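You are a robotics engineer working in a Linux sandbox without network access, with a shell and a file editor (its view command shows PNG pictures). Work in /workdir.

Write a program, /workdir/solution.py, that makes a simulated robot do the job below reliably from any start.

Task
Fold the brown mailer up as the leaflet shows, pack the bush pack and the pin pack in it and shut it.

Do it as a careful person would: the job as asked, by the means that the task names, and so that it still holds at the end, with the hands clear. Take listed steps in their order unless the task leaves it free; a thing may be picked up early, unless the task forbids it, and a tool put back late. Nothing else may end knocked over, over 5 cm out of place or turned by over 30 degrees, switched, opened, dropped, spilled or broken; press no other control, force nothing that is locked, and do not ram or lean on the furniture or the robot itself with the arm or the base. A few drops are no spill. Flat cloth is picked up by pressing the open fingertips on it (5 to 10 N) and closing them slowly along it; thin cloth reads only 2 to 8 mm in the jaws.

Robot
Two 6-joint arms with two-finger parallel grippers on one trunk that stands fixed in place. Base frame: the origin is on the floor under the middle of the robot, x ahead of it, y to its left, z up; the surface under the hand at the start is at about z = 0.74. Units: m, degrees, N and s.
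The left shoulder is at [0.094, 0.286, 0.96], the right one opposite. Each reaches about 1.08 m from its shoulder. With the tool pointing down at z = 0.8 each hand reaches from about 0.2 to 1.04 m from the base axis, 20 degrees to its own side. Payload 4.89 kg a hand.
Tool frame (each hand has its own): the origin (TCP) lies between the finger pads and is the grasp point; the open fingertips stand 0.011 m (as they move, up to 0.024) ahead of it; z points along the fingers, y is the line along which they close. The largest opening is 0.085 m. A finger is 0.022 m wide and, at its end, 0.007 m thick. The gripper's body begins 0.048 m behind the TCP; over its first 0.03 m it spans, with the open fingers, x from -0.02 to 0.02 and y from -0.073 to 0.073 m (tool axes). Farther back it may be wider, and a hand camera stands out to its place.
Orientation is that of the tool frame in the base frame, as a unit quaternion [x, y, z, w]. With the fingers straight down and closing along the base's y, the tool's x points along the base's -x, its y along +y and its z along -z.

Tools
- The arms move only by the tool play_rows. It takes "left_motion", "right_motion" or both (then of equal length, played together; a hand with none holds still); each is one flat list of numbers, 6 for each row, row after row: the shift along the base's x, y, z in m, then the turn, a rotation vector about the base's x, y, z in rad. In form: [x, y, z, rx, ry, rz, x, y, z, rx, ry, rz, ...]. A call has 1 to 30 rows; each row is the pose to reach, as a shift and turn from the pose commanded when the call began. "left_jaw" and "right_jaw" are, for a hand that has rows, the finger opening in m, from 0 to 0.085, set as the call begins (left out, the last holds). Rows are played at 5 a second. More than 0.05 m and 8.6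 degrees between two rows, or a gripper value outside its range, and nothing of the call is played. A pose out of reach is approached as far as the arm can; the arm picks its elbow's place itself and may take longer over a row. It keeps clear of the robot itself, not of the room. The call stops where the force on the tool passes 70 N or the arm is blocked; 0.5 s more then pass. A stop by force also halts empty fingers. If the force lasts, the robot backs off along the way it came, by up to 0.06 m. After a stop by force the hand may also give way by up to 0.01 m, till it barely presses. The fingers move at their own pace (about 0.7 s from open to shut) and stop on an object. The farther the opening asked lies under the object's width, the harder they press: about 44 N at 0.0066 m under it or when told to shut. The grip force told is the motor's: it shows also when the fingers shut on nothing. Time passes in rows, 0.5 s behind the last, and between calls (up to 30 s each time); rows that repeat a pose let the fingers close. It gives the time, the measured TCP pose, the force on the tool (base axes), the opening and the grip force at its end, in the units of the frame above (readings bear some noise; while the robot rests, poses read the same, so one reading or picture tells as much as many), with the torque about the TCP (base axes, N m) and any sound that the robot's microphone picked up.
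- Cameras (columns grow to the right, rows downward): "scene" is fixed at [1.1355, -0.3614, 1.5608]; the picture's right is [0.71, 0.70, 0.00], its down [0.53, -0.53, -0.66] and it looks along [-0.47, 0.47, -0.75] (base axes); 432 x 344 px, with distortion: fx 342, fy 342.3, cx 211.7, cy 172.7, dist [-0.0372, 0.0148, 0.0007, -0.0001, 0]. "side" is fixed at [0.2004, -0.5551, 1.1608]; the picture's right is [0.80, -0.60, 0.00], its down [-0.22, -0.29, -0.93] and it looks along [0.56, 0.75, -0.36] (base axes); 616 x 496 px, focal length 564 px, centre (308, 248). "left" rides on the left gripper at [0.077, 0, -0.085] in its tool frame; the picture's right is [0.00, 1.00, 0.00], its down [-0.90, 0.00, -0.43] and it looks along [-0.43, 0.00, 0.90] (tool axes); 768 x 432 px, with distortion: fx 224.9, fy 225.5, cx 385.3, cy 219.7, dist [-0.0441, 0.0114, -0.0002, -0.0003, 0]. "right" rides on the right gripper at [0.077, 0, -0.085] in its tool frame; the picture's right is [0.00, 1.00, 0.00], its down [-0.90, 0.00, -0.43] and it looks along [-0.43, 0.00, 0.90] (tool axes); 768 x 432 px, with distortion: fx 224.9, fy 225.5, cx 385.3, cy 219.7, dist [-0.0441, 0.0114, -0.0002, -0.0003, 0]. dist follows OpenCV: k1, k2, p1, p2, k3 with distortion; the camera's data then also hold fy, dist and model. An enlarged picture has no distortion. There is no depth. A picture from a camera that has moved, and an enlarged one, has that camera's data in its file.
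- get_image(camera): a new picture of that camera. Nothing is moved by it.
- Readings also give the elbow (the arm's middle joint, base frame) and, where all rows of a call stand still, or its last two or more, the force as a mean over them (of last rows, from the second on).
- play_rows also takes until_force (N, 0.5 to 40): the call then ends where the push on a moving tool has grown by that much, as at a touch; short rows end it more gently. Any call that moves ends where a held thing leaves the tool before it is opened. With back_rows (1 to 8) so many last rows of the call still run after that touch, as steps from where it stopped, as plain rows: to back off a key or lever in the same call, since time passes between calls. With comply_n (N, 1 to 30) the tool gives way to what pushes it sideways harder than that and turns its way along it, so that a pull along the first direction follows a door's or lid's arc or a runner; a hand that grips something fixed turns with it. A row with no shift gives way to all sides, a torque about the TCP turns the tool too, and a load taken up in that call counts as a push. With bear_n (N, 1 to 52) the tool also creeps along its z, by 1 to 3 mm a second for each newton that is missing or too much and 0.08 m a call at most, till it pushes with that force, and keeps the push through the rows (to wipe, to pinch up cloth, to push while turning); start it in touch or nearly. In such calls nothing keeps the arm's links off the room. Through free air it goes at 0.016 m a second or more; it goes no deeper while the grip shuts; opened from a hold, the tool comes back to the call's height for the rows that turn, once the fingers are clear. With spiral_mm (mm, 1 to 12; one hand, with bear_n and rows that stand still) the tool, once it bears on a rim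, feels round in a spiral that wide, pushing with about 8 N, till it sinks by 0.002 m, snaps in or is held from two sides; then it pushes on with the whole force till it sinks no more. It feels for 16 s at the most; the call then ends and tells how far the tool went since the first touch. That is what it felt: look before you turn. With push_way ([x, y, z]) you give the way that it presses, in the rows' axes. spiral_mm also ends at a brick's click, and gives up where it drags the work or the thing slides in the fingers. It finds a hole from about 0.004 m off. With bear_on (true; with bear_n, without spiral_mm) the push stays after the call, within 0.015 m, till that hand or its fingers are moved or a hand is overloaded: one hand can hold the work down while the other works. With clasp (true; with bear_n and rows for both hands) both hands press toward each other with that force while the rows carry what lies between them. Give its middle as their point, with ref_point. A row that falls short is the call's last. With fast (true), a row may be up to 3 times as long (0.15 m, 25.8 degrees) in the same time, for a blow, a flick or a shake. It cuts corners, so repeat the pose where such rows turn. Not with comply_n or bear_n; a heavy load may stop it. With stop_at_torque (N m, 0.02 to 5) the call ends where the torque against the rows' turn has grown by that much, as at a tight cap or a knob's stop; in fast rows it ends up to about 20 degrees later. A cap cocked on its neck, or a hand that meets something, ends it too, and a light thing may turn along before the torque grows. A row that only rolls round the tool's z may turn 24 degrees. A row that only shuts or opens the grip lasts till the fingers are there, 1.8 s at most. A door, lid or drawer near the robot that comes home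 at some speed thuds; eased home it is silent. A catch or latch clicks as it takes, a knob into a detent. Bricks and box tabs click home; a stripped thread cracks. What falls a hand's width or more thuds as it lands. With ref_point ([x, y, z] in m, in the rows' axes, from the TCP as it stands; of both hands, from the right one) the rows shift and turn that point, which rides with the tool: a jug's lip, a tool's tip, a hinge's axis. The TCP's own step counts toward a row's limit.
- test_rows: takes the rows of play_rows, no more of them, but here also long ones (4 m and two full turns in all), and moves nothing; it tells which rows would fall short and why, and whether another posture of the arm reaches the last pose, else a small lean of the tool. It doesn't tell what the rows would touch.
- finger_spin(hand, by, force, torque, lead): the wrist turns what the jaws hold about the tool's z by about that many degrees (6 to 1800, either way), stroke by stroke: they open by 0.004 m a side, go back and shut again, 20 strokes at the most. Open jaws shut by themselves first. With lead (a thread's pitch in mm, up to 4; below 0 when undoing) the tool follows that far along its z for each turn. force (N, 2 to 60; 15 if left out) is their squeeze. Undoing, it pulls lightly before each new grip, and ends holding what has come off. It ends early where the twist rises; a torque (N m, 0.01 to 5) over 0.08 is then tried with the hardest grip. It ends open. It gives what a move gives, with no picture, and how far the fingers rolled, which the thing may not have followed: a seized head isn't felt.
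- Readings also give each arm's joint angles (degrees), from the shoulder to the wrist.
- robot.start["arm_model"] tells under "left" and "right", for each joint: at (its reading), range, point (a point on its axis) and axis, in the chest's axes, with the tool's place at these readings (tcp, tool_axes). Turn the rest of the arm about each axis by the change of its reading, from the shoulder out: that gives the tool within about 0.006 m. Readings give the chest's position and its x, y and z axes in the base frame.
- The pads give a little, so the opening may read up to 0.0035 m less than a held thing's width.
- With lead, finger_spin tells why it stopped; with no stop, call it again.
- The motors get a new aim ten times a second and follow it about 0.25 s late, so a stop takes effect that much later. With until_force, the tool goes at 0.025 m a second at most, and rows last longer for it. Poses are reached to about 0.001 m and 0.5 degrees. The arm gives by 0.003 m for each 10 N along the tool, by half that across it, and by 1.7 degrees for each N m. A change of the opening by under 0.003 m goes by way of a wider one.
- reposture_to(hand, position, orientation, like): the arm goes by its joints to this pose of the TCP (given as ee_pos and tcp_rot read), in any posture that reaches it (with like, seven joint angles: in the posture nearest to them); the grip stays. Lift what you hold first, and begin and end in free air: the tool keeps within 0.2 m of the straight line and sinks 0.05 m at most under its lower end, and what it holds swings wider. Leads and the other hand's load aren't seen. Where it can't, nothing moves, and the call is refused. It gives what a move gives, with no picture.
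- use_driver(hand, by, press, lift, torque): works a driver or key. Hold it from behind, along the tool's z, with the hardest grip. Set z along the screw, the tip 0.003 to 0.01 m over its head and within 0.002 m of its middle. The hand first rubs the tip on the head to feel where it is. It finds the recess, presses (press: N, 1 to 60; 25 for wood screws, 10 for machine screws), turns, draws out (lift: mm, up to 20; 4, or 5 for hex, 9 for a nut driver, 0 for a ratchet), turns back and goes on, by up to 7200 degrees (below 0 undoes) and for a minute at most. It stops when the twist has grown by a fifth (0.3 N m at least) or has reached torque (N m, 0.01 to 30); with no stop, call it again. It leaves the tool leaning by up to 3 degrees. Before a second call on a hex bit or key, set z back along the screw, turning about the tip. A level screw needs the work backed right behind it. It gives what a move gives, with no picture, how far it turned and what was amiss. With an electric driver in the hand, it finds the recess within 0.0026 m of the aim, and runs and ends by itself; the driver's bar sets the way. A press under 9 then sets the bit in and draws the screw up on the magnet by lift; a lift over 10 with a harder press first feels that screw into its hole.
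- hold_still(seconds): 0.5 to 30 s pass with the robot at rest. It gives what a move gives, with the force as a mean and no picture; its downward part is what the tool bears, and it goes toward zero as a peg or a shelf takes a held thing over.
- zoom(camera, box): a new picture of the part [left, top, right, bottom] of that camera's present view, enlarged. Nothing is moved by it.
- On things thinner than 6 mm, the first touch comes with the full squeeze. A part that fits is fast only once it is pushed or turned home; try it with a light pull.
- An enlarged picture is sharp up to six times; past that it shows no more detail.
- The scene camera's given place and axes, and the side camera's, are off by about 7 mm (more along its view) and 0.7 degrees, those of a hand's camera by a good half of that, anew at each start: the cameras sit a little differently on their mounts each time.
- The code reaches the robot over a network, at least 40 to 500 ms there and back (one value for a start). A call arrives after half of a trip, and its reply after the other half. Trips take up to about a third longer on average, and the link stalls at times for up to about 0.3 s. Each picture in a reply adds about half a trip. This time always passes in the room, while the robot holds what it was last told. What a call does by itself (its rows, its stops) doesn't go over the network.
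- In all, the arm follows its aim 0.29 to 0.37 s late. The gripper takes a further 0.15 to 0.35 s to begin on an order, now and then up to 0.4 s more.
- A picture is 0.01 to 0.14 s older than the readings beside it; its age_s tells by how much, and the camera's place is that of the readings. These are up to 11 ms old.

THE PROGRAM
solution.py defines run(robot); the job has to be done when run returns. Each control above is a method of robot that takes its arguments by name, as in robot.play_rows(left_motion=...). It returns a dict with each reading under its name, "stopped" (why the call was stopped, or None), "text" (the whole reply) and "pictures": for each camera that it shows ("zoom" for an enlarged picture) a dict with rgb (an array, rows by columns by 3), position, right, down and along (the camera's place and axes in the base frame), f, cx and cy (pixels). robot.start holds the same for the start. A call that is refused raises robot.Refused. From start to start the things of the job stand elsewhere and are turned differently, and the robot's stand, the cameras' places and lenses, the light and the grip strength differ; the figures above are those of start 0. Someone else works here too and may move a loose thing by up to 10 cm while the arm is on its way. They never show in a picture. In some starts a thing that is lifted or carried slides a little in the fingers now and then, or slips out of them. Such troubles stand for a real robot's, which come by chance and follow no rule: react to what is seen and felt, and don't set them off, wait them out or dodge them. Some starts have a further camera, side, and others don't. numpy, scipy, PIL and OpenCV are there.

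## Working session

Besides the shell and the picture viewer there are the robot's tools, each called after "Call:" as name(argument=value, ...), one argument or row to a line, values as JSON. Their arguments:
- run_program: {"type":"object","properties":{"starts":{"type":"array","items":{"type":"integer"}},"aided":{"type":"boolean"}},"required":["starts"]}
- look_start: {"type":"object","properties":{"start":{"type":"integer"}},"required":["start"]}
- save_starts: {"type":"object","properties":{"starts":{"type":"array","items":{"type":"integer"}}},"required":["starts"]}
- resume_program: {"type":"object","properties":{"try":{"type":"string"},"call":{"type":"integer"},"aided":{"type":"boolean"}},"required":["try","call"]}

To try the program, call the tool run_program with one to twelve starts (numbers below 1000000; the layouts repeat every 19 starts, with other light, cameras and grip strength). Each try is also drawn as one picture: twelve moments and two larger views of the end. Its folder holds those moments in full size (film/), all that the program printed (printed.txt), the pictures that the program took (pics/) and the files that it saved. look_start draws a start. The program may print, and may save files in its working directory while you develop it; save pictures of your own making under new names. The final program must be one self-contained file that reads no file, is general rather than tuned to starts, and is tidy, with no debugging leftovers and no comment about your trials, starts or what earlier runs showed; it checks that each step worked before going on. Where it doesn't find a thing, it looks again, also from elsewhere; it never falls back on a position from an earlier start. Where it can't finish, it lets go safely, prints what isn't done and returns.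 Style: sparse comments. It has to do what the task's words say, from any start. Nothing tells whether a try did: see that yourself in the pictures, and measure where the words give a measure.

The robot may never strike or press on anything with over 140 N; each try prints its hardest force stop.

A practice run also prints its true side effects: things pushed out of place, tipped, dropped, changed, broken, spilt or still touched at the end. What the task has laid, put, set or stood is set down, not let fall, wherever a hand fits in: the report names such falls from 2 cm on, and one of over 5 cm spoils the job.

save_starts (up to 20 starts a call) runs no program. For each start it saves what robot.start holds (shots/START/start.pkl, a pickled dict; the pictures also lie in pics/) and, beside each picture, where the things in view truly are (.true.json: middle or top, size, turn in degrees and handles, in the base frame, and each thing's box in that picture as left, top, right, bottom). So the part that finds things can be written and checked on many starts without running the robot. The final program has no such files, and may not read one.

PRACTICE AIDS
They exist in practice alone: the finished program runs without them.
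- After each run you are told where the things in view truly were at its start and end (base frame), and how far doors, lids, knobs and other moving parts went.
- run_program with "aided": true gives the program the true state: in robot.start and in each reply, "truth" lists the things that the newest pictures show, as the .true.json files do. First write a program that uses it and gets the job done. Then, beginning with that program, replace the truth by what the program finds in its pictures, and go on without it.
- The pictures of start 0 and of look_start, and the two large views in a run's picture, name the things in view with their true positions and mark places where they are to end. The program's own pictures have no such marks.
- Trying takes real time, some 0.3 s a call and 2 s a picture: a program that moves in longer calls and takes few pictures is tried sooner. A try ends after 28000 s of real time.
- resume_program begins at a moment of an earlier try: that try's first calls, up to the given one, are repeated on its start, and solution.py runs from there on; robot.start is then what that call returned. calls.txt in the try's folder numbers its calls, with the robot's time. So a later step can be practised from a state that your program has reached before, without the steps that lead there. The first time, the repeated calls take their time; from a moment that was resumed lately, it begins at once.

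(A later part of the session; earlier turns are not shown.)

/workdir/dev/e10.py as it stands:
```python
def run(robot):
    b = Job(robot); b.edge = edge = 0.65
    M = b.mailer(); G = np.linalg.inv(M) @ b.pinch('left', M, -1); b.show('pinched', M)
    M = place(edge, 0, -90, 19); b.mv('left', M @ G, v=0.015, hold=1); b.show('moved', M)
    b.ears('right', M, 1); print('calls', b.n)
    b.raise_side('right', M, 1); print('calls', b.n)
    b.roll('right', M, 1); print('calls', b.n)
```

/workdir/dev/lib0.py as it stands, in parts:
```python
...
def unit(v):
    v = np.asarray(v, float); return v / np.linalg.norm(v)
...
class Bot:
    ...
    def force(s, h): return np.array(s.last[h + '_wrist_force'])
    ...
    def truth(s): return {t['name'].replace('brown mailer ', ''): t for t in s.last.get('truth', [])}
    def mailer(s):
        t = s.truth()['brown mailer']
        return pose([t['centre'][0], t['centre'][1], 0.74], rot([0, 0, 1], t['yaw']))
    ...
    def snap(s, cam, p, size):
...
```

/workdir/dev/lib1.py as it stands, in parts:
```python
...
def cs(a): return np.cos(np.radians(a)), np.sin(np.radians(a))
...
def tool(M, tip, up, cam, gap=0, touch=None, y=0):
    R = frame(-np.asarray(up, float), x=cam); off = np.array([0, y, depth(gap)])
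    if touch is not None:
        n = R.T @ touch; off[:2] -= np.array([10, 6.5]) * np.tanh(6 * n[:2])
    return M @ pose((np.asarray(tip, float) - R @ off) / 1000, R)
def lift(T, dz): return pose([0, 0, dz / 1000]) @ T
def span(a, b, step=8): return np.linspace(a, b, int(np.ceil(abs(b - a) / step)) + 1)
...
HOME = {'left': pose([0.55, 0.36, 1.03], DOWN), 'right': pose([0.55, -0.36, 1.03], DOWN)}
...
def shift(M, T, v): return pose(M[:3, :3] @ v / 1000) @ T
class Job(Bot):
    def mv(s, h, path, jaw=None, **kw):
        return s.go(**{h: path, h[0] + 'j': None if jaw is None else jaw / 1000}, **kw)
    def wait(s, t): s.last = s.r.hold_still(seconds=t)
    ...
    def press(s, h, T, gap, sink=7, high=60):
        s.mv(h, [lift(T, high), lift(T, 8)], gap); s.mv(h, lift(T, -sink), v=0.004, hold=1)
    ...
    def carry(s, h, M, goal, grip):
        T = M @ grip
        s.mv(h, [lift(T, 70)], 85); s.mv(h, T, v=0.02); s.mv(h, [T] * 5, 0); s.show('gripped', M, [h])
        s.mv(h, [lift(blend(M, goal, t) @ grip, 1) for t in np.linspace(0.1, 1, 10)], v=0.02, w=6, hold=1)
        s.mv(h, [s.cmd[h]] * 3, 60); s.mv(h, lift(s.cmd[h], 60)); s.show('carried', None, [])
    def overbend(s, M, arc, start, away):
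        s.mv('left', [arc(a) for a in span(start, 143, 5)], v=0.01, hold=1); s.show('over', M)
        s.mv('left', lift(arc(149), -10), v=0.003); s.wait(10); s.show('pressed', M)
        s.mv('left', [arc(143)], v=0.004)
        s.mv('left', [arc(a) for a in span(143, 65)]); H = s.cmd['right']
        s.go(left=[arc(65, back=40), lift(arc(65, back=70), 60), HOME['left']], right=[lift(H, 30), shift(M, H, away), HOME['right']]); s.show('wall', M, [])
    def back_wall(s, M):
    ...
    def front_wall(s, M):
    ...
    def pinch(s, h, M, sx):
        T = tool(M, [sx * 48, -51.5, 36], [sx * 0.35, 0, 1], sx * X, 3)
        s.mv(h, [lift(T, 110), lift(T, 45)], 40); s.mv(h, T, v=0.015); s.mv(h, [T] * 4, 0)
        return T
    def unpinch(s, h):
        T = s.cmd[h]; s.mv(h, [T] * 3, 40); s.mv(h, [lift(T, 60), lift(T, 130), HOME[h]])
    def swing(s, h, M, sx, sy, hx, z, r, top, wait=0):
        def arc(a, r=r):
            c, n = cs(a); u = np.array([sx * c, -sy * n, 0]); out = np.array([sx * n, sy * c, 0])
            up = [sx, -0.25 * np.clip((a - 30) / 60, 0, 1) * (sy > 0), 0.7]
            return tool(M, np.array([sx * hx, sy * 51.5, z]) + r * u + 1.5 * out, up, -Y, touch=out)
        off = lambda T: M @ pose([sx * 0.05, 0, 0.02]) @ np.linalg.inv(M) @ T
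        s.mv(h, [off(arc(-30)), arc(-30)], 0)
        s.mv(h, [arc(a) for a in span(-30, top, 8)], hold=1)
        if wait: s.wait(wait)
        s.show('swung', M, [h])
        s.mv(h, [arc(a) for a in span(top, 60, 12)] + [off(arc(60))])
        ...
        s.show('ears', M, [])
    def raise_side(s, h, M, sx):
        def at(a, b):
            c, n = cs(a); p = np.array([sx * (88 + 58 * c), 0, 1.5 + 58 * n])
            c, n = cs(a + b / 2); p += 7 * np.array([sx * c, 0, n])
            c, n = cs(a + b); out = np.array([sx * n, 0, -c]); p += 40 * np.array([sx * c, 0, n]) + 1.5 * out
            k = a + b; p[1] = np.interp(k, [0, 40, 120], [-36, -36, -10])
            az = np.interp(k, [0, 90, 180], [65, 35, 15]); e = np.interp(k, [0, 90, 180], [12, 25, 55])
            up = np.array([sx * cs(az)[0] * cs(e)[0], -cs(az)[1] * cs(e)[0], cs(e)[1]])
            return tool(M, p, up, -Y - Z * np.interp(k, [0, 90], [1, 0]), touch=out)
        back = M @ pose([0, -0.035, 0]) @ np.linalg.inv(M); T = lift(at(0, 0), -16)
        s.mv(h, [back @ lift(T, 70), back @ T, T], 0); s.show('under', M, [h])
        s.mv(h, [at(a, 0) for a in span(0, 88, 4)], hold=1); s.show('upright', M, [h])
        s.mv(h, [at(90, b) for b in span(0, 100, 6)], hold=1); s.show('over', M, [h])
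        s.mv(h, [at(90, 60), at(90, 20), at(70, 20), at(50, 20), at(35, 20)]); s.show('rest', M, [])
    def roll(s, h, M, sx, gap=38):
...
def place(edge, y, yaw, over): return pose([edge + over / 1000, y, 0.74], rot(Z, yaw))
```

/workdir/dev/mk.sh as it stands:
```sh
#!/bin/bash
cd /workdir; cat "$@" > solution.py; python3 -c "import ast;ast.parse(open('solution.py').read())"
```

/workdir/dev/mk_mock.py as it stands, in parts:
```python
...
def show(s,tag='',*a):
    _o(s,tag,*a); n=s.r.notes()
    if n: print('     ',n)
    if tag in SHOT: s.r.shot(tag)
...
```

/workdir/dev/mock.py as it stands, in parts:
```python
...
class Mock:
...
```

View /workdir/pics/m.png

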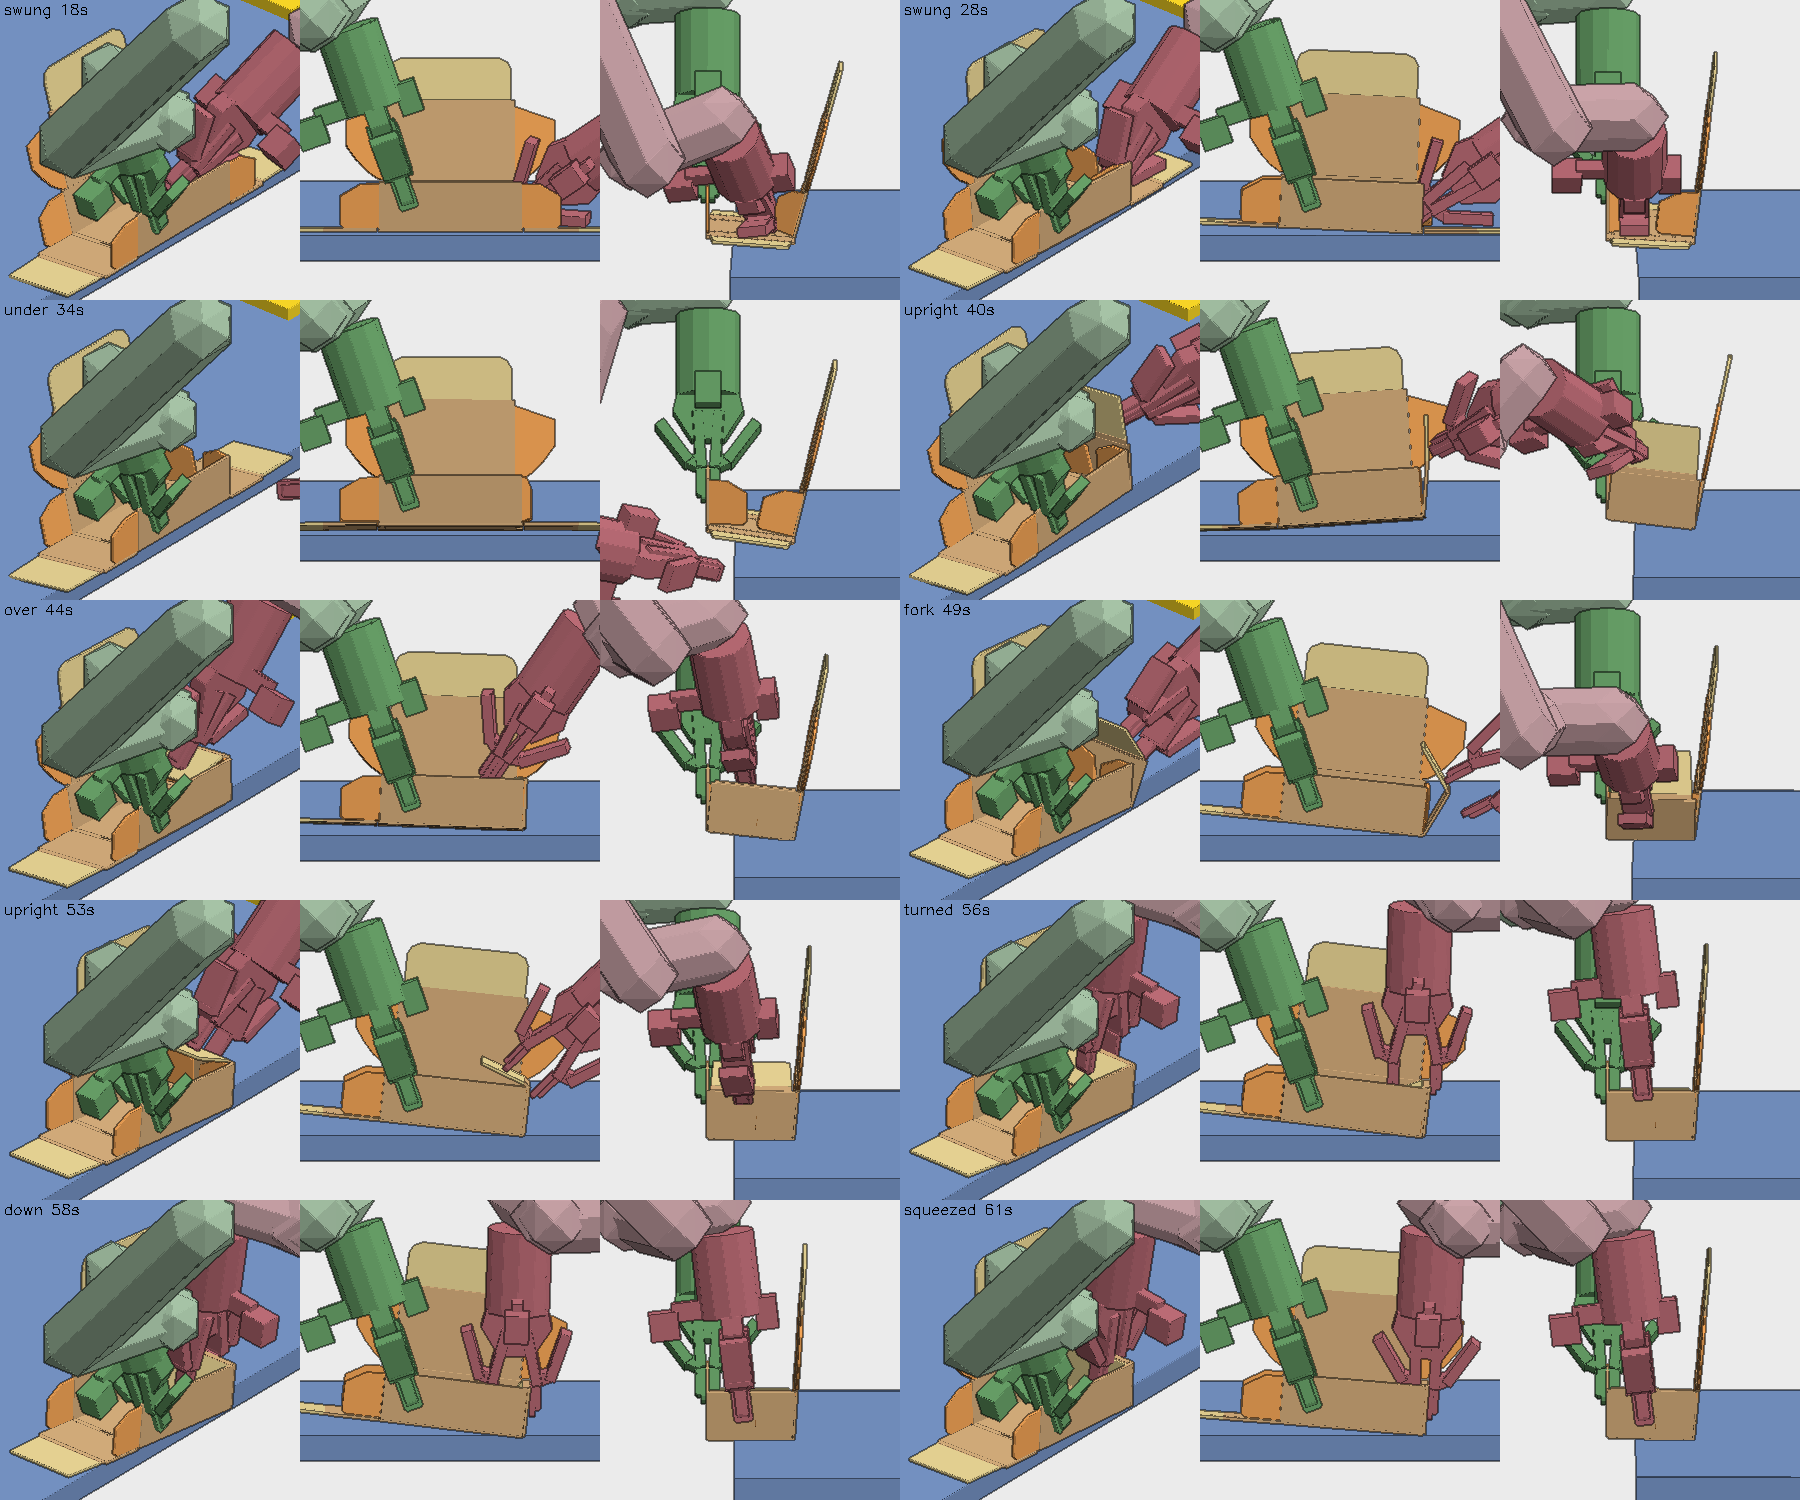

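```bash
cd /workdir; sed -i 's/\[12, 25, 55\]/[22, 30, 55]/; s/T = lift(at(0, 0), -16)/T = lift(at(0, 0), -22)/' dev/lib1.py; cat >> dev/e10.py <<'E'
    b.snap('scene', M[:3,3]+[0,0,0.05], 0.25); b.snap('side', M[:3,3]+[0,0,0.05], 0.25)
E
dev/mk.sh dev/lib0.py dev/lib1.py dev/e10.py; tail -3 runs/015_start8/calls.txt | cut -c1-150
```

```text
49 148.6 s play_rows
50 151.6 s play_rows
51 155.3 s play_rows
```

Call:
resume_program(
  try="015_start8",
  call=51,
  aided=true,
)

```text
start 8: the program ran to its end; ended at 222 s after 28 calls; force stops 0; side effects: spares box front is still touched; picture: runs/016_start8/film.png
truly, at the start (base frame, m): brown mailer middle [0.758, 0.027, 0.741], turned -96.0 degrees; bush pack middle [0.817, 0.412, 0.748], turned -3.0 degrees; brown mailer inside top [0.762, 0.026, 0.743], turned -96.0 degrees; pin pack middle [0.767, -0.313, 0.748], turned -168.0 degrees; brown mailer left inner wall middle [0.776, 0.207, 0.741], turned to -0.0 degrees (shut 90.0, open 0.0); brown mailer left wall top middle [0.773, 0.176, 0.741], turned to -0.0 degrees (shut 90.0, open 0.0); brown mailer left front ear middle [0.69, 0.142, 0.741], turned to -0.0 degrees (shut 90.0, open 0.0); brown mailer right inner wall middle [0.739, -0.154, 0.741], turned to -0.0 degrees (shut 90.0, open 0.0); brown mailer left outer wall middle [0.77, 0.143, 0.741], turned to -0.0 degrees (shut 90.0, open 0.0); brown mailer right front ear middle [0.668, -0.072, 0.741], turned to -0.0 degrees (shut 90.0, open 0.0); brown mailer right wall top middle [0.743, -0.122, 0.741], turned to -0.0 degrees (shut 90.0, open 0.0); brown mailer right outer wall middle [0.746, -0.09, 0.741], turned to -0.0 degrees (shut 90.0, open 0.0); brown mailer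 left back ear middle [0.848, 0.125, 0.741], turned to 0.0 degrees (shut 90.0, open 0.0); brown mailer front wall middle [0.678, 0.035, 0.741], turned to 0.0 degrees (shut 90.0, open 0.0); brown mailer right back ear middle [0.826, -0.088, 0.741], turned to 0.0 degrees (shut 90.0, open 0.0); brown mailer left lid wing middle [0.927, 0.108, 0.741], turned to 0.0 degrees (shut 90.0, open 0.0)
truly, at the end (base frame, m): brown mailer middle [0.67, 0.0, 0.742], turned -90.0 degrees; bush pack middle [0.817, 0.412, 0.748], turned -3.0 degrees; brown mailer inside top [0.674, 0.0, 0.744], turned -90.0 degrees; pin pack middle [0.767, -0.313, 0.748], turned -168.0 degrees; brown mailer right inner wall middle [0.67, -0.102, 0.809], turned to 58.7 degrees (shut 90.0, open 0.0); brown mailer left front ear middle [0.614, 0.107, 0.77], turned to -12.2 degrees (shut 90.0, open 0.0); brown mailer front wall middle [0.618, 0.0, 0.771], turned to 88.8 degrees (shut 90.0, open 0.0); brown mailer right wall top middle [0.67, -0.125, 0.791], turned to 37.3 degrees (shut 90.0, open 0.0); brown mailer right lid wing middle [0.743, -0.098, 0.848], turned to 0.1 degrees (shut 90.0, open 0.0); brown mailer right front ear middle [0.64, -0.087, 0.77], turned to 85.3 degrees (shut 90.0, open 0.0); brown mailer left outer wall middle [0.67, 0.117, 0.742], turned to 0.4 degrees (shut 90.0, open 0.0); brown mailer right outer wall middle [0.67, -0.107, 0.765], turned to 50.9 degrees (shut 90.0, open 0.0); brown mailer right back ear middle [0.705, -0.09, 0.773], turned to 77.4 degrees (shut 90.0, open 0.0); brown mailer lid middle [0.743, 0.0, 0.847], turned to 0.4 degrees (shut 90.0, open 0.0); brown mailer left wall top middle [0.67, 0.15, 0.743], turned to 0.1 degrees (shut 90.0, open 0.0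); brown mailer back wall middle [0.727, 0.0, 0.77], turned to 78.8 degrees (shut 90.0, open 0.0)
truly, parts that move: brown mailer left inner wall turns from 90 (shut) to 0 (open) degrees: -0 at the start, -0 to -0 on the way, -0 at the end; brown mailer left wall top turns from 90 (shut) to 0 (open) degrees: -0 at the start, -0 to 0.1 on the way, 0.1 at the end; brown mailer left front ear turns from 90 (shut) to 0 (open) degrees: -0 at the start, -26.8 to 0.1 on the way, -12.2 at the end; brown mailer right inner wall turns from 90 (shut) to 0 (open) degrees: -0 at the start, -0 to 113.7 on the way, 58.7 at the end; brown mailer left outer wall turns from 90 (shut) to 0 (open) degrees: -0 at the start, -1.5 to 0.5 on the way, 0.4 at the end; brown mailer right front ear turns from 90 (shut) to 0 (open) degrees: -0 at the start, -26.8 to 151.9 on the way, 85.3 at the end; brown mailer right wall top turns from 90 (shut) to 0 (open) degrees: -0 at the start, -0.2 to 69.8 on the way, 37.3 at the end; brown mailer right outer wall turns from 90 (shut) to 0 (open) degrees: -0 at the start, -0 to 90.4 on the way, 50.9 at the end
[pinched] 162s bw=86 fw=89 lbe=-13 lfe=-12 llw=2 l=1 rfe=-12 tf=1 box[0.727, -0.003, 0.742] -90.0 t0 |l p-57.0,-51.2,60.2 F0.2,0.8,0.0 g3.0 |r p358.3,-176.9,285.9 F-0.3,0.3,0.0 g85.1
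[moved] 164s bw=84 fw=89 lbe=-13 lfe=-12 llw=2 rfe=-12 tf=1 box[0.67, 0.0, 0.742] -90.0 t1 |l p-56.7,-50.7,61.0 F0.2,-0.0,0.4 g3.0 |r p361.3,-119.9,285.8 F0.7,-0.2,0.1 g85.1
[swung] 173s bw=82 fw=89 lfe=-12 rbe=146 rfe=-12 row=1 box[0.671, 0.001, 0.742] -90.0 t0 |r p74.0,18.5,28.1 F-0.7,-0.9,0.1
[swung] 184s bw=82 fw=89 lbe=-13 lfe=-12 rbe=76 rfe=152 row=1 box[0.67, 0.001, 0.742] -90.0 t1 |r p75.3,-21.6,28.6 F1.1,0.3,-0.3
[ears] 187s bw=81 fw=89 lbe=-13 lfe=-12 llw=2 rbe=76 rfe=79 row=1 box[0.67, 0.0, 0.742] -90.0 t0
calls 11
[under] 190s bw=81 fw=89 lbe=-13 lfe=-12 llw=2 rfe=79 row=1 |r p206.9,-59.1,-19.9 F-0.3,0.1,-0.2
[upright] 195s bw=78 fw=88 lbe=-13 lfe=-12 rbe=88 rfe=89 riw=5 row=84 rwt=6 box[0.671, 0.001, 0.742] -90.0 t1 |r p115.6,-23.8,117.8 F0.7,0.1,-0.1
[over] 200s bw=78 fw=89 lfe=-12 rbe=93 rfe=90 riw=33 row=90 rwt=60 box[0.67, 0.001, 0.742] -90.0 t0 |r p48.4,-7.0,85.0 F1.6,1.0,1.5
[rest] 203s bw=78 fw=89 lbe=-13 lfe=-12 llw=2 rbe=76 rfe=85 riw=14 row=48 rwt=28 box[0.67, 0.0, 0.742] -90.0 t1
calls 15
[fork] 205s bw=77 fw=89 lbe=-13 lfe=-12 rbe=83 rfe=88 riw=14 row=69 rwt=32 box[0.67, 0.001, 0.742] -90.0 t0 |r p139.0,-10.6,57.6 F1.0,0.1,0.6 g37.9
[upright] 208s bw=77 fw=89 lfe=-12 rbe=91 rfe=90 riw=19 row=90 rwt=41 |r p90.8,-10.4,81.9 F3.0,-0.5,0.6 g37.9
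[turned] 211s bw=78 fw=89 lfe=-12 rbe=95 rfe=90 riw=42 row=90 rwt=66 |r p69.9,-9.9,76.3 F2.3,0.1,1.7 g38.6
[down] 214s bw=78 fw=89 lfe=-12 rbe=96 rfe=90 riw=68 row=90 rwt=70 box[0.67, 0.001, 0.742] -90.0 t1 |r p69.7,-10.4,51.2 F3.6,-1.3,5.0 g39.2
left the tool
[g20] 216s bw=78 fw=90 lbe=-13 lfe=-12 rbe=89 rfe=89 riw=98 row=89 rwt=65 box[0.67, 0.002, 0.742] -90.0 t1 |r p78.9,-10.4,46.7 F3.9,-0.4,4.6 g20.3
[squeezed] 218s bw=79 fw=90 lbe=-13 lfe=-12 rbe=90 rfe=90 riw=114 row=90 rwt=66 box[0.67, 0.002, 0.743] -90.0 t1 |r p83.8,-10.5,45.4 F5.8,2.0,7.0 g9.4
[rolled] 221s bw=79 fw=89 lfe=-12 rbe=77 rfe=85 riw=59 row=51 rwt=37 box[0.67, 0.0, 0.742] -90.0 t1
calls 24
```

```bash
cd /workdir; cat > dev/e11.py <<'E'
def run(robot):
    b = Job(robot); M = b.mailer()
    ang = lambda k='front wall': b.truth().get(k, {}).get('now')
    b.press('right', tool(M, [146, 12, 3], [0, -0.27, 1], -Y, 85, touch=Z), 85, sink=10, high=130)
    def arc(a, sg):
        c, n = cs(a); u = np.array([0, -c, n]); out = sg * np.array([0, -n, -c])
        e = np.interp(a, [0, 70, 146], [35, 42, 75]) if sg > 0 else np.interp(a, [0, 70, 90], [60, 88, 100])
        c, n = cs(e); up = unit([-0.4, -c, n])
        return tool(M, np.array([40, -51.5, 1.5]) + 49 * u + 1.5 * out, up, [0, -n, -c], touch=out)
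    def push(to, hold=0):
        a0 = ang() or 85; sg = 1 if to > a0 else -1; s0 = a0 - sg * 14
        b.mv('left', [lift(b.cmd['left'], max(0, 860 - 1000 * b.cmd['left'][2, 3])), lift(arc(s0, sg), 60), arc(s0, sg)], 0)
        b.mv('left', [arc(a, sg) for a in span(s0, to, 4)], hold=1)
        if hold: b.wait(hold)
        r = ang(); F = b.force('left')
        e = a0 - sg * 20 if abs(to - a0) < 30 else (a0 + to) / 2 - sg * 32
        b.mv('left', [arc(a, sg) for a in span(to, e, 4)], hold=1); r1 = ang(); b.wait(6)
        print('to', r, 'hold', hold, 'F%.1f' % np.linalg.norm(F), '->', r1, ang(), 'bw', ang('back wall'), 't%.0f' % b.last['time_s'])
    print(ang(), ang('back wall'))
    push(80); push(70); push(93); push(93, 10); push(110); push(110, 10); push(50); push(93); push(125); push(10); push(92); push(92, 10)
E
dev/mk.sh dev/lib0.py dev/lib1.py dev/e11.py
```

```text
(no output)
```

Call:
resume_program(
  try="015_start8",
  call=51,
  aided=true,
)

```text
start 8: the program ran to its end; ended at 383 s after 53 calls; force stops 0; side effects: spares box right side is still touched; spares box right inner is still touched; picture: runs/017_start8/film.png
truly, at the start (base frame, m): brown mailer middle [0.758, 0.027, 0.741], turned -96.0 degrees; bush pack middle [0.817, 0.412, 0.748], turned -3.0 degrees; brown mailer inside top [0.762, 0.026, 0.743], turned -96.0 degrees; pin pack middle [0.767, -0.313, 0.748], turned -168.0 degrees; brown mailer left inner wall middle [0.776, 0.207, 0.741], turned to -0.0 degrees (shut 90.0, open 0.0); brown mailer left wall top middle [0.773, 0.176, 0.741], turned to -0.0 degrees (shut 90.0, open 0.0); brown mailer left front ear middle [0.69, 0.142, 0.741], turned to -0.0 degrees (shut 90.0, open 0.0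); brown mailer right inner wall middle [0.739, -0.154, 0.741], turned to -0.0 degrees (shut 90.0, open 0.0); brown mailer left outer wall middle [0.77, 0.143, 0.741], turned to -0.0 degrees (shut 90.0, open 0.0); brown mailer right front ear middle [0.668, -0.072, 0.741], turned to -0.0 degrees (shut 90.0, open 0.0); brown mailer right wall top middle [0.743, -0.122, 0.741], turned to -0.0 degrees (shut 90.0, open 0.0); brown mailer right outer wall middle [0.746, -0.09, 0.741], turned to -0.0 degrees (shut 90.0, open 0.0); brown mailer left back ear middle [0.848, 0.125, 0.741], turned to 0.0 degrees (shut 90.0, open 0.0); brown mailer front wall middle [0.678, 0.035, 0.741], turned to 0.0 degrees (shut 90.0, open 0.0); brown mailer right back ear middle [0.826, -0.088, 0.741], turned to 0.0 degrees (shut 90.0, open 0.0); brown mailer left lid wing middle [0.927, 0.108, 0.741], turned to 0.0 degrees (shut 90.0, open 0.0)
truly, at the end (base frame, m): brown mailer middle [0.728, -0.003, 0.742], turned -90.0 degrees; bush pack middle [0.817, 0.412, 0.748], turned -3.0 degrees; brown mailer inside top [0.732, -0.003, 0.743], turned -90.0 degrees; pin pack middle [0.767, -0.313, 0.748], turned -168.0 degrees; brown mailer right wall top middle [0.727, -0.153, 0.741], turned to -0.1 degrees (shut 90.0, open 0.0); brown mailer right outer wall middle [0.728, -0.121, 0.741], turned to 0.0 degrees (shut 90.0, open 0.0); brown mailer right inner wall middle [0.727, -0.185, 0.741], turned to 0.1 degrees (shut 90.0, open 0.0); brown mailer right back ear middle [0.786, -0.11, 0.769], turned to -12.7 degrees (shut 90.0, open 0.0); brown mailer front wall middle [0.66, -0.003, 0.765], turned to 54.9 degrees (shut 90.0, open 0.0); brown mailer right front ear middle [0.658, -0.111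, 0.762], turned to -7.0 degrees (shut 90.0, open 0.0); brown mailer right lid wing middle [0.787, -0.102, 0.849], turned to 0.1 degrees (shut 90.0, open 0.0); brown mailer left front ear middle [0.658, 0.104, 0.762], turned to -8.3 degrees (shut 90.0, open 0.0); brown mailer back wall middle [0.781, -0.003, 0.771], turned to 85.8 degrees (shut 90.0, open 0.0); brown mailer lid middle [0.787, -0.004, 0.849], turned to 0.5 degrees (shut 90.0, open 0.0); brown mailer left outer wall middle [0.728, 0.114, 0.742], turned to 0.0 degrees (shut 90.0, open 0.0); brown mailer left wall top middle [0.728, 0.146, 0.742], turned to 0.0 degrees (shut 90.0, open 0.0)
truly, parts that move: brown mailer left inner wall turns from 90 (shut) to 0 (open) degrees: -0 at the start, -0 to -0 on the way, -0 at the end; brown mailer left wall top turns from 90 (shut) to 0 (open) degrees: -0 at the start, -0 to 0.1 on the way, 0 at the end; brown mailer left front ear turns from 90 (shut) to 0 (open) degrees: -0 at the start, -12.3 to -0 on the way, -8.3 at the end; brown mailer right inner wall turns from 90 (shut) to 0 (open) degrees: -0 at the start, -0 to 0.1 on the way, 0.1 at the end; brown mailer left outer wall turns from 90 (shut) to 0 (open) degrees: -0 at the start, -0 to -0 on the way, 0 at the end; brown mailer right front ear turns from 90 (shut) to 0 (open) degrees: -0 at the start, -12.3 to -0 on the way, -7 at the end; brown mailer right wall top turns from 90 (shut) to 0 (open) degrees: -0 at the start, -0.1 to -0 on the way, -0.1 at the end; brown mailer right outer wall turns from 90 (shut) to 0 (open) degrees: -0 at the start, -0 to 0.4 on the way, 0 at the end
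87.8 86.4
to 77.2 hold 0 F0.4 -> 77.2 77.2 bw 86.4 t175
to 67.8 hold 0 F0.4 -> 70.5 70.5 bw 86.4 t188
to 91.7 hold 0 F0.8 -> 87.8 87.8 bw 86.4 t205
to 91.2 hold 10 F1.3 -> 87.8 87.8 bw 86.4 t228
to 107.4 hold 0 F0.7 -> 87.8 87.8 bw 86.4 t243
to 107.9 hold 10 F0.5 -> 87.8 87.8 bw 86.4 t269
to 49.7 hold 0 F1.1 -> 70.5 70.6 bw 86.3 t286
to 92.1 hold 0 F0.4 -> 87.9 87.8 bw 86.3 t302
to 123.2 hold 0 F2.2 -> 87.9 87.9 bw 86.3 t318
to 10.8 hold 0 F1.8 -> 38.3 38.5 bw 86.3 t338
to 89.5 hold 0 F3.1 -> 55.0 54.9 bw 85.8 t357
to 87.4 hold 10 F1.5 -> 55.0 54.9 bw 85.8 t383
```

```bash
cd /workdir; python3 - <<'E'
s=open('dev/lib1.py').read()
s=s.replace("lift(arc(149), -10), v=0.003); s.wait(10)","[arc(149), lift(arc(156), -12)], v=0.003); s.wait(8)")
s=s.replace("tool(M, [146, 12, 3], [0, -0.27, 1], -Y, 85, touch=Z), 85","tool(M, [152, 24, 3], [0, -0.1, 1], -Y, 80), 80")
s=s.replace("[arc(a) for a in span(143, 65)]","[arc(a) for a in np.r_[span(143, 100), span(96, 80, 2), 70, 65]]")
a=s.index("    def swing(s"); b=s.index("    def raise_side(s")
s=s[:a]+'''    def swing(s, h, M, sx, sy, hx, z, r, top, wait=5):
        def arc(a, r=r):
            c, n = cs(a); u = np.array([sx * c, -sy * n, 0]); out = np.array([sx * n, sy * c, 0])
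            up = [sx, -0.25 * np.clip((a - 30) / 60, 0, 1) * (sy > 0), 0.75]
            return tool(M, np.array([sx * hx, sy * 51.5, z]) + r * u + 1.5 * out, up, -Y, touch=out)
        off = lambda T: shift(M, T, [sx * 50, 0, 20])
        s.mv(h, [off(arc(-45)), arc(-45)], 0)
        s.mv(h, [arc(a) for a in span(-45, top, 8)], hold=1)
        s.wait(wait); s.show('swung', M, [h])
        s.mv(h, [arc(a) for a in np.r_[span(top, 100, 10), span(96, 76, 4)]] + [off(arc(76))]); s.show('let', M, [])
    def ears(s, h, M, sx):
        s.mv(h, tool(M, [sx * 190, 20, 110], [sx, 0, 0.7], -Y), 0)
        for sy in (1, -1): s.swing(h, M, sx, sy, 85, 20, 36, 156)
    def nudge(s, h, M, sx):
        at = lambda x, y: tool(M, [sx * x, y, 118], [sx, 0, 0.7], -Y, touch=Y)
        s.mv(h, [at(170, 20), at(170, 100), at(110, 100)], 0); s.mv(h, at(110, 36), v=0.008, hold=1); s.show('nudge', M, [])
        s.mv(h, at(110, 62), v=0.003); s.mv(h, [at(110, 75), at(170, 75)]); s.show('nudged', M, [])
'''+s[b:]
open('dev/lib1.py','w').write(s)
E
cat > dev/e10.py <<'E'
def run(robot):
    b = Job(robot); b.edge = edge = 0.65
    b.back_wall(b.mailer())
    b.carry('right', b.mailer(), place(edge, 0, -90, 75), tool(np.eye(4), [0, 55, 185], Z, -X, 3))
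    b.mv('right', HOME['right']); b.front_wall(b.mailer())
    M = b.mailer(); G = np.linalg.inv(M) @ b.pinch('left', M, -1); b.show('pinched', M, [])
    M = place(edge, 0, -90, 19); b.mv('left', M @ G, v=0.015, hold=1); b.show('moved', M, [])
    b.ears('right', M, 1); b.mv('right', HOME['right']); b.unpinch('left')
    M = b.mailer(); b.pinch('right', M, 1)
    b.ears('left', M, -1); b.nudge('left', M, -1)
    b.raise_side('left', M, -1)
    b.roll('left', M, -1)
    if hasattr(robot, 'get_image'): b.snap('scene', M[:3,3]+[0,0,0.05], 0.25)
E
cat > dev/t4.py <<'E'
exec(open('/workdir/dev/mk_mock.py').read())
r=Mock(xy=(0.699,-0.068),yaw=-1,edge=0.65,packs=((0.9,0.5,0),(0.9,-0.5,0)))
exec(open('/workdir/dev/e10.py').read()); run(r)
E
python3 dev/t4.py | cut -c1-150 | grep -E -A1 'pressed|wall|nudge|under'; dev/mk.sh dev/lib0.py dev/lib1.py dev/e10.py
```

```text
[under] 9s  box[0.699, -0.068, 0.742] -1.0 t0 |l p-123.7,159.3,-23.5 F0.0,0.0,0.0 |r p20.0,-20.0,17.5 F-0.1,-0.1,20.4 g75.5
      R.pad>b:3
--
[pressed] 40s bw=161 lbe=-19 llw=4 low=-3 l=-22 rbe=-20 rfe=1 tf=-8 box[0.704, -0.068, 0.742] -5.0 t0 |l p-26.8,16.1,42.4 F0.1,6.0,20.8 |r p15.0,-100.
      R.pad>fw:7 L.pad>bw:22 R.sidebox>tf:3
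[wall] 50s bw=95 llw=4 box[0.703, -0.068, 0.742] -4.0 t0
      R.pad>fw:7 L.pad>bw:22 R.sidebox>tf:3
--
[under] 76s bw=92 llw=4 l=66 rlw=1 box[0.769, -0.002, 0.742] -69.0 t0 |l p62.0,-125.9,-12.4 F-0.0,0.0,0.0 |r p152.2,22.6,14.4 F0.5,-1.0,26.0 g81.6
      R.link>rlw:38 R.coupler>rlw:11 R.pad>riw:1 R.pad>row:4 R.coupler>l:1 R.coupler>tf:1 R.pad>rfe:25 R.pad>t:6
--
[pressed] 94s bw=85 llw=4 l=75 rlw=1 box[0.794, -0.008, 0.742] -82.0 t0 |l p40.8,-21.1,32.8 F-0.5,-0.8,0.5 |r p152.0,22.6,14.4 F0.1,0.9,25.6 g81.6
      R.pad>t:7 R.pad>rfe:27 L.palm>tf:2 L.sidebox>tf:2 R.pad>row:3 L.link>tf:2
[wall] 104s bw=100 llw=4 l=68 rlw=1 box[0.795, -0.008, 0.741] -82.0 t0
      R.pad>t:7 R.pad>rfe:26 L.sidebox>tf:1 L.link>tf:1 R.pad>row:3 R.coupler>rlw:1
--
[nudge] 203s bw=119 llw=4 l=80 rlw=1
      R.pad>l:1
[nudged] 207s bw=118 llw=4 l=80 rlw=1
      R.pad>l:1
[under] 209s bw=118 llw=4 l=80 rlw=1 |l p-206.7,-93.4,19.4 F1.6,0.2,2.3 FORCE STOP left
      R.pad>l:1 L.pad>t:93
```

```bash
cd /workdir; ls dev runs; cat dev/lib0.py
```

```text
dev:
e1.py
e10.py
e11.py
e2.py
e3.py
e4.py
e5.py
e6.py
e7.py
e8.py
e9.py
edge0.py
k1.py
lib0.py
lib1.py
mk.sh
mk_mock.py
mock.py
t1.py
t2.py
t3.py
t4.py
vis.py

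runs:
002_start0
003_start8
004_start9
005_start9
006_start9
007_start9
008_start9
009_start8
010_start8
011_start8
012_start8
013_start14
014_start8
015_start8
016_start8
017_start8
import numpy as np, json, time
from scipy.spatial.transform import Rotation as Rot
np.set_printoptions(precision=4, suppress=True, linewidth=200)
HANDS = ('left', 'right')
def unit(v):
    v = np.asarray(v, float); return v / np.linalg.norm(v)
def rot(axis, deg): return Rot.from_rotvec(unit(axis) * np.radians(deg)).as_matrix()
def pose(p, R=np.eye(3)):
    T = np.eye(4); T[:3, :3] = R; T[:3, 3] = p; return T
def frame(z, x=None, y=None):
    z = unit(z)
    if x is not None:
        x = unit(np.asarray(x, float) - np.dot(x, z) * z); y = np.cross(z, x)
    else:
        y = unit(np.asarray(y, float) - np.dot(y, z) * z); x = np.cross(y, z)
    return np.column_stack([x, y, z])
def blend(A, B, t):
    rv = Rot.from_matrix(B[:3, :3] @ A[:3, :3].T).as_rotvec()
    return pose(A[:3, 3] + t * (B[:3, 3] - A[:3, 3]), Rot.from_rotvec(t * rv).as_matrix() @ A[:3, :3])
def apart(A, B):
    return np.linalg.norm(A[:3, 3] - B[:3, 3]), np.degrees(Rot.from_matrix(B[:3, :3] @ A[:3, :3].T).magnitude())
class Bot:
    def __init__(s, robot):
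        s.r = robot; s.last = robot.start
        s.cmd = {h: s.at(h) for h in HANDS}; s.n = 0
    def at(s, h): return pose(s.last[h + '_ee_pos'], Rot.from_quat(s.last[h + '_tcp_rot']).as_matrix())
    def force(s, h): return np.array(s.last[h + '_wrist_force'])
    def rows(s, paths, jaws={}, **kw):
        n = max(len(p) for p in paths.values())
        for i in range(0, n, 30):
            a = dict(kw)
            part = {}
            for h, p in paths.items():
                p = (list(p) + [p[-1]] * n)[:n][i:i + 30]; part[h] = p
                C = s.cmd[h]
                a[h + '_motion'] = [round(float(v), 6) for T in p for v in np.r_[T[:3, 3] - C[:3, 3], Rot.from_matrix(T[:3, :3] @ C[:3, :3].T).as_rotvec()]]
                if h in jaws and i == 0: a[h + '_jaw'] = float(jaws[h])
            s.last = s.r.play_rows(**a); s.n += 1
            if s.last['stopped'] and 'left the tool' in s.last['text']:
                print('left the tool'); 
                for h in paths: s.cmd[h] = s.at(h)
                import re
                k = int(re.search(r'row (\d+)', s.last['text']).group(1)); k = min(n - 1, i + k - 1)
                return s.go(**{h: (list(p) + [p[-1]] * n)[k:n] for h, p in paths.items()}, **kw)
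            if s.last['stopped']:
                for h in paths:
                    way = [s.cmd[h]] + part[h]; now = s.at(h)
                    c = [blend(A, B, t) for A, B in zip(way, way[1:]) for t in np.linspace(0, 1, 41)]
                    s.cmd[h] = min(c, key=lambda T: np.linalg.norm(T[:3, 3] - now[:3, 3]))
                break
            for h in paths: s.cmd[h] = s.at(h) if 'bear_n' in kw else part[h][-1]
        return s.last
    def go(s, left=None, right=None, lj=None, rj=None, v=0.04, w=8.0, hold=0, **kw):
        way = {h: (p if isinstance(p, list) else [p]) for h, p in zip(HANDS, (left, right)) if p is not None}
        jaws = {h: j for h, j in zip(HANDS, (lj, rj)) if j is not None}
        for h in jaws: way.setdefault(h, [s.cmd[h]])
        m = max(len(p) for p in way.values())
        way = {h: [s.cmd[h]] + p + [p[-1]] * (m - len(p)) for h, p in way.items()}
        out = {h: [] for h in way}
        for i in range(m):
            k = 1
            for p in way.values():
                d, a = apart(p[i], p[i + 1]); k = max(k, int(np.ceil(max(d / v, a / w) - 1e-6)))
            for h, p in way.items(): out[h] += [blend(p[i], p[i + 1], (j + 1) / k) for j in range(k)]
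        for h in out: out[h] += [out[h][-1]] * hold
        return s.rows(out, jaws, **kw)
    def truth(s): return {t['name'].replace('brown mailer ', ''): t for t in s.last.get('truth', [])}
    def mailer(s):
        t = s.truth()['brown mailer']
        return pose([t['centre'][0], t['centre'][1], 0.74], rot([0, 0, 1], t['yaw']))
    def show(s, tag='', M=None, hands=HANDS):
        t = s.truth()
        ang = ' '.join('%s=%.0f' % (''.join(w[0] for w in k.split()), v['now']) for k, v in sorted(t.items()) if 'now' in v and abs(v['now']) > 0.5)
        m = t.get('brown mailer', {})
        out = '[%s] %.0fs %s' % (tag, s.last['time_s'], ang)
        st = (m.get('centre'), m.get('yaw'), m.get('tilt'))
        if m and st != getattr(s, 'st', None): out += ' box%s %s t%s' % st
        s.st = st
        Mi = np.linalg.inv(M) if M is not None else np.eye(4)
        f = lambda v, d=0: ','.join('%.*f' % (d, x) for x in v)
        for h in hands:
            out += ' |%s p%s F%s' % (h[0], f(1000 * (Mi @ s.at(h))[:3, 3], 1), f(Mi[:3, :3] @ s.force(h), 1))
            if s.last[h + '_finger_gap'] > 0.0005: out += ' g%.1f' % (1000 * s.last[h + '_finger_gap'])
        extra = [l for l in s.last['text'].split('\n') if not l.startswith(('left_', 'right_', 'chest', 'time_s', 'left joints', 'right joints'))]
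        extra = ['touch' if 'changed by as much' in l else l for l in extra]
        print(out, *extra)
    def snap(s, cam, p, size):
        if not hasattr(s, 'cams'): s.cams = dict(s.r.start['pictures'])
        if cam not in s.cams: s.cams[cam] = s.r.get_image(camera=cam)['pictures'][cam]
        c = s.cams[cam]
        d = np.asarray(p) - c['position']; z = d @ c['along']
        u, v = c['cx'] + c['f'] * (d @ c['right']) / z, c['cy'] + c['f'] * (d @ c['down']) / z
        r = c['f'] * size / z / 2
        H, W = c['rgb'].shape[:2]
        return s.r.zoom(camera=cam, box=[int(max(0, u - r * 1.24)), int(max(0, v - r)), int(min(W, u + r * 1.24)), int(min(H, v + r))])
```

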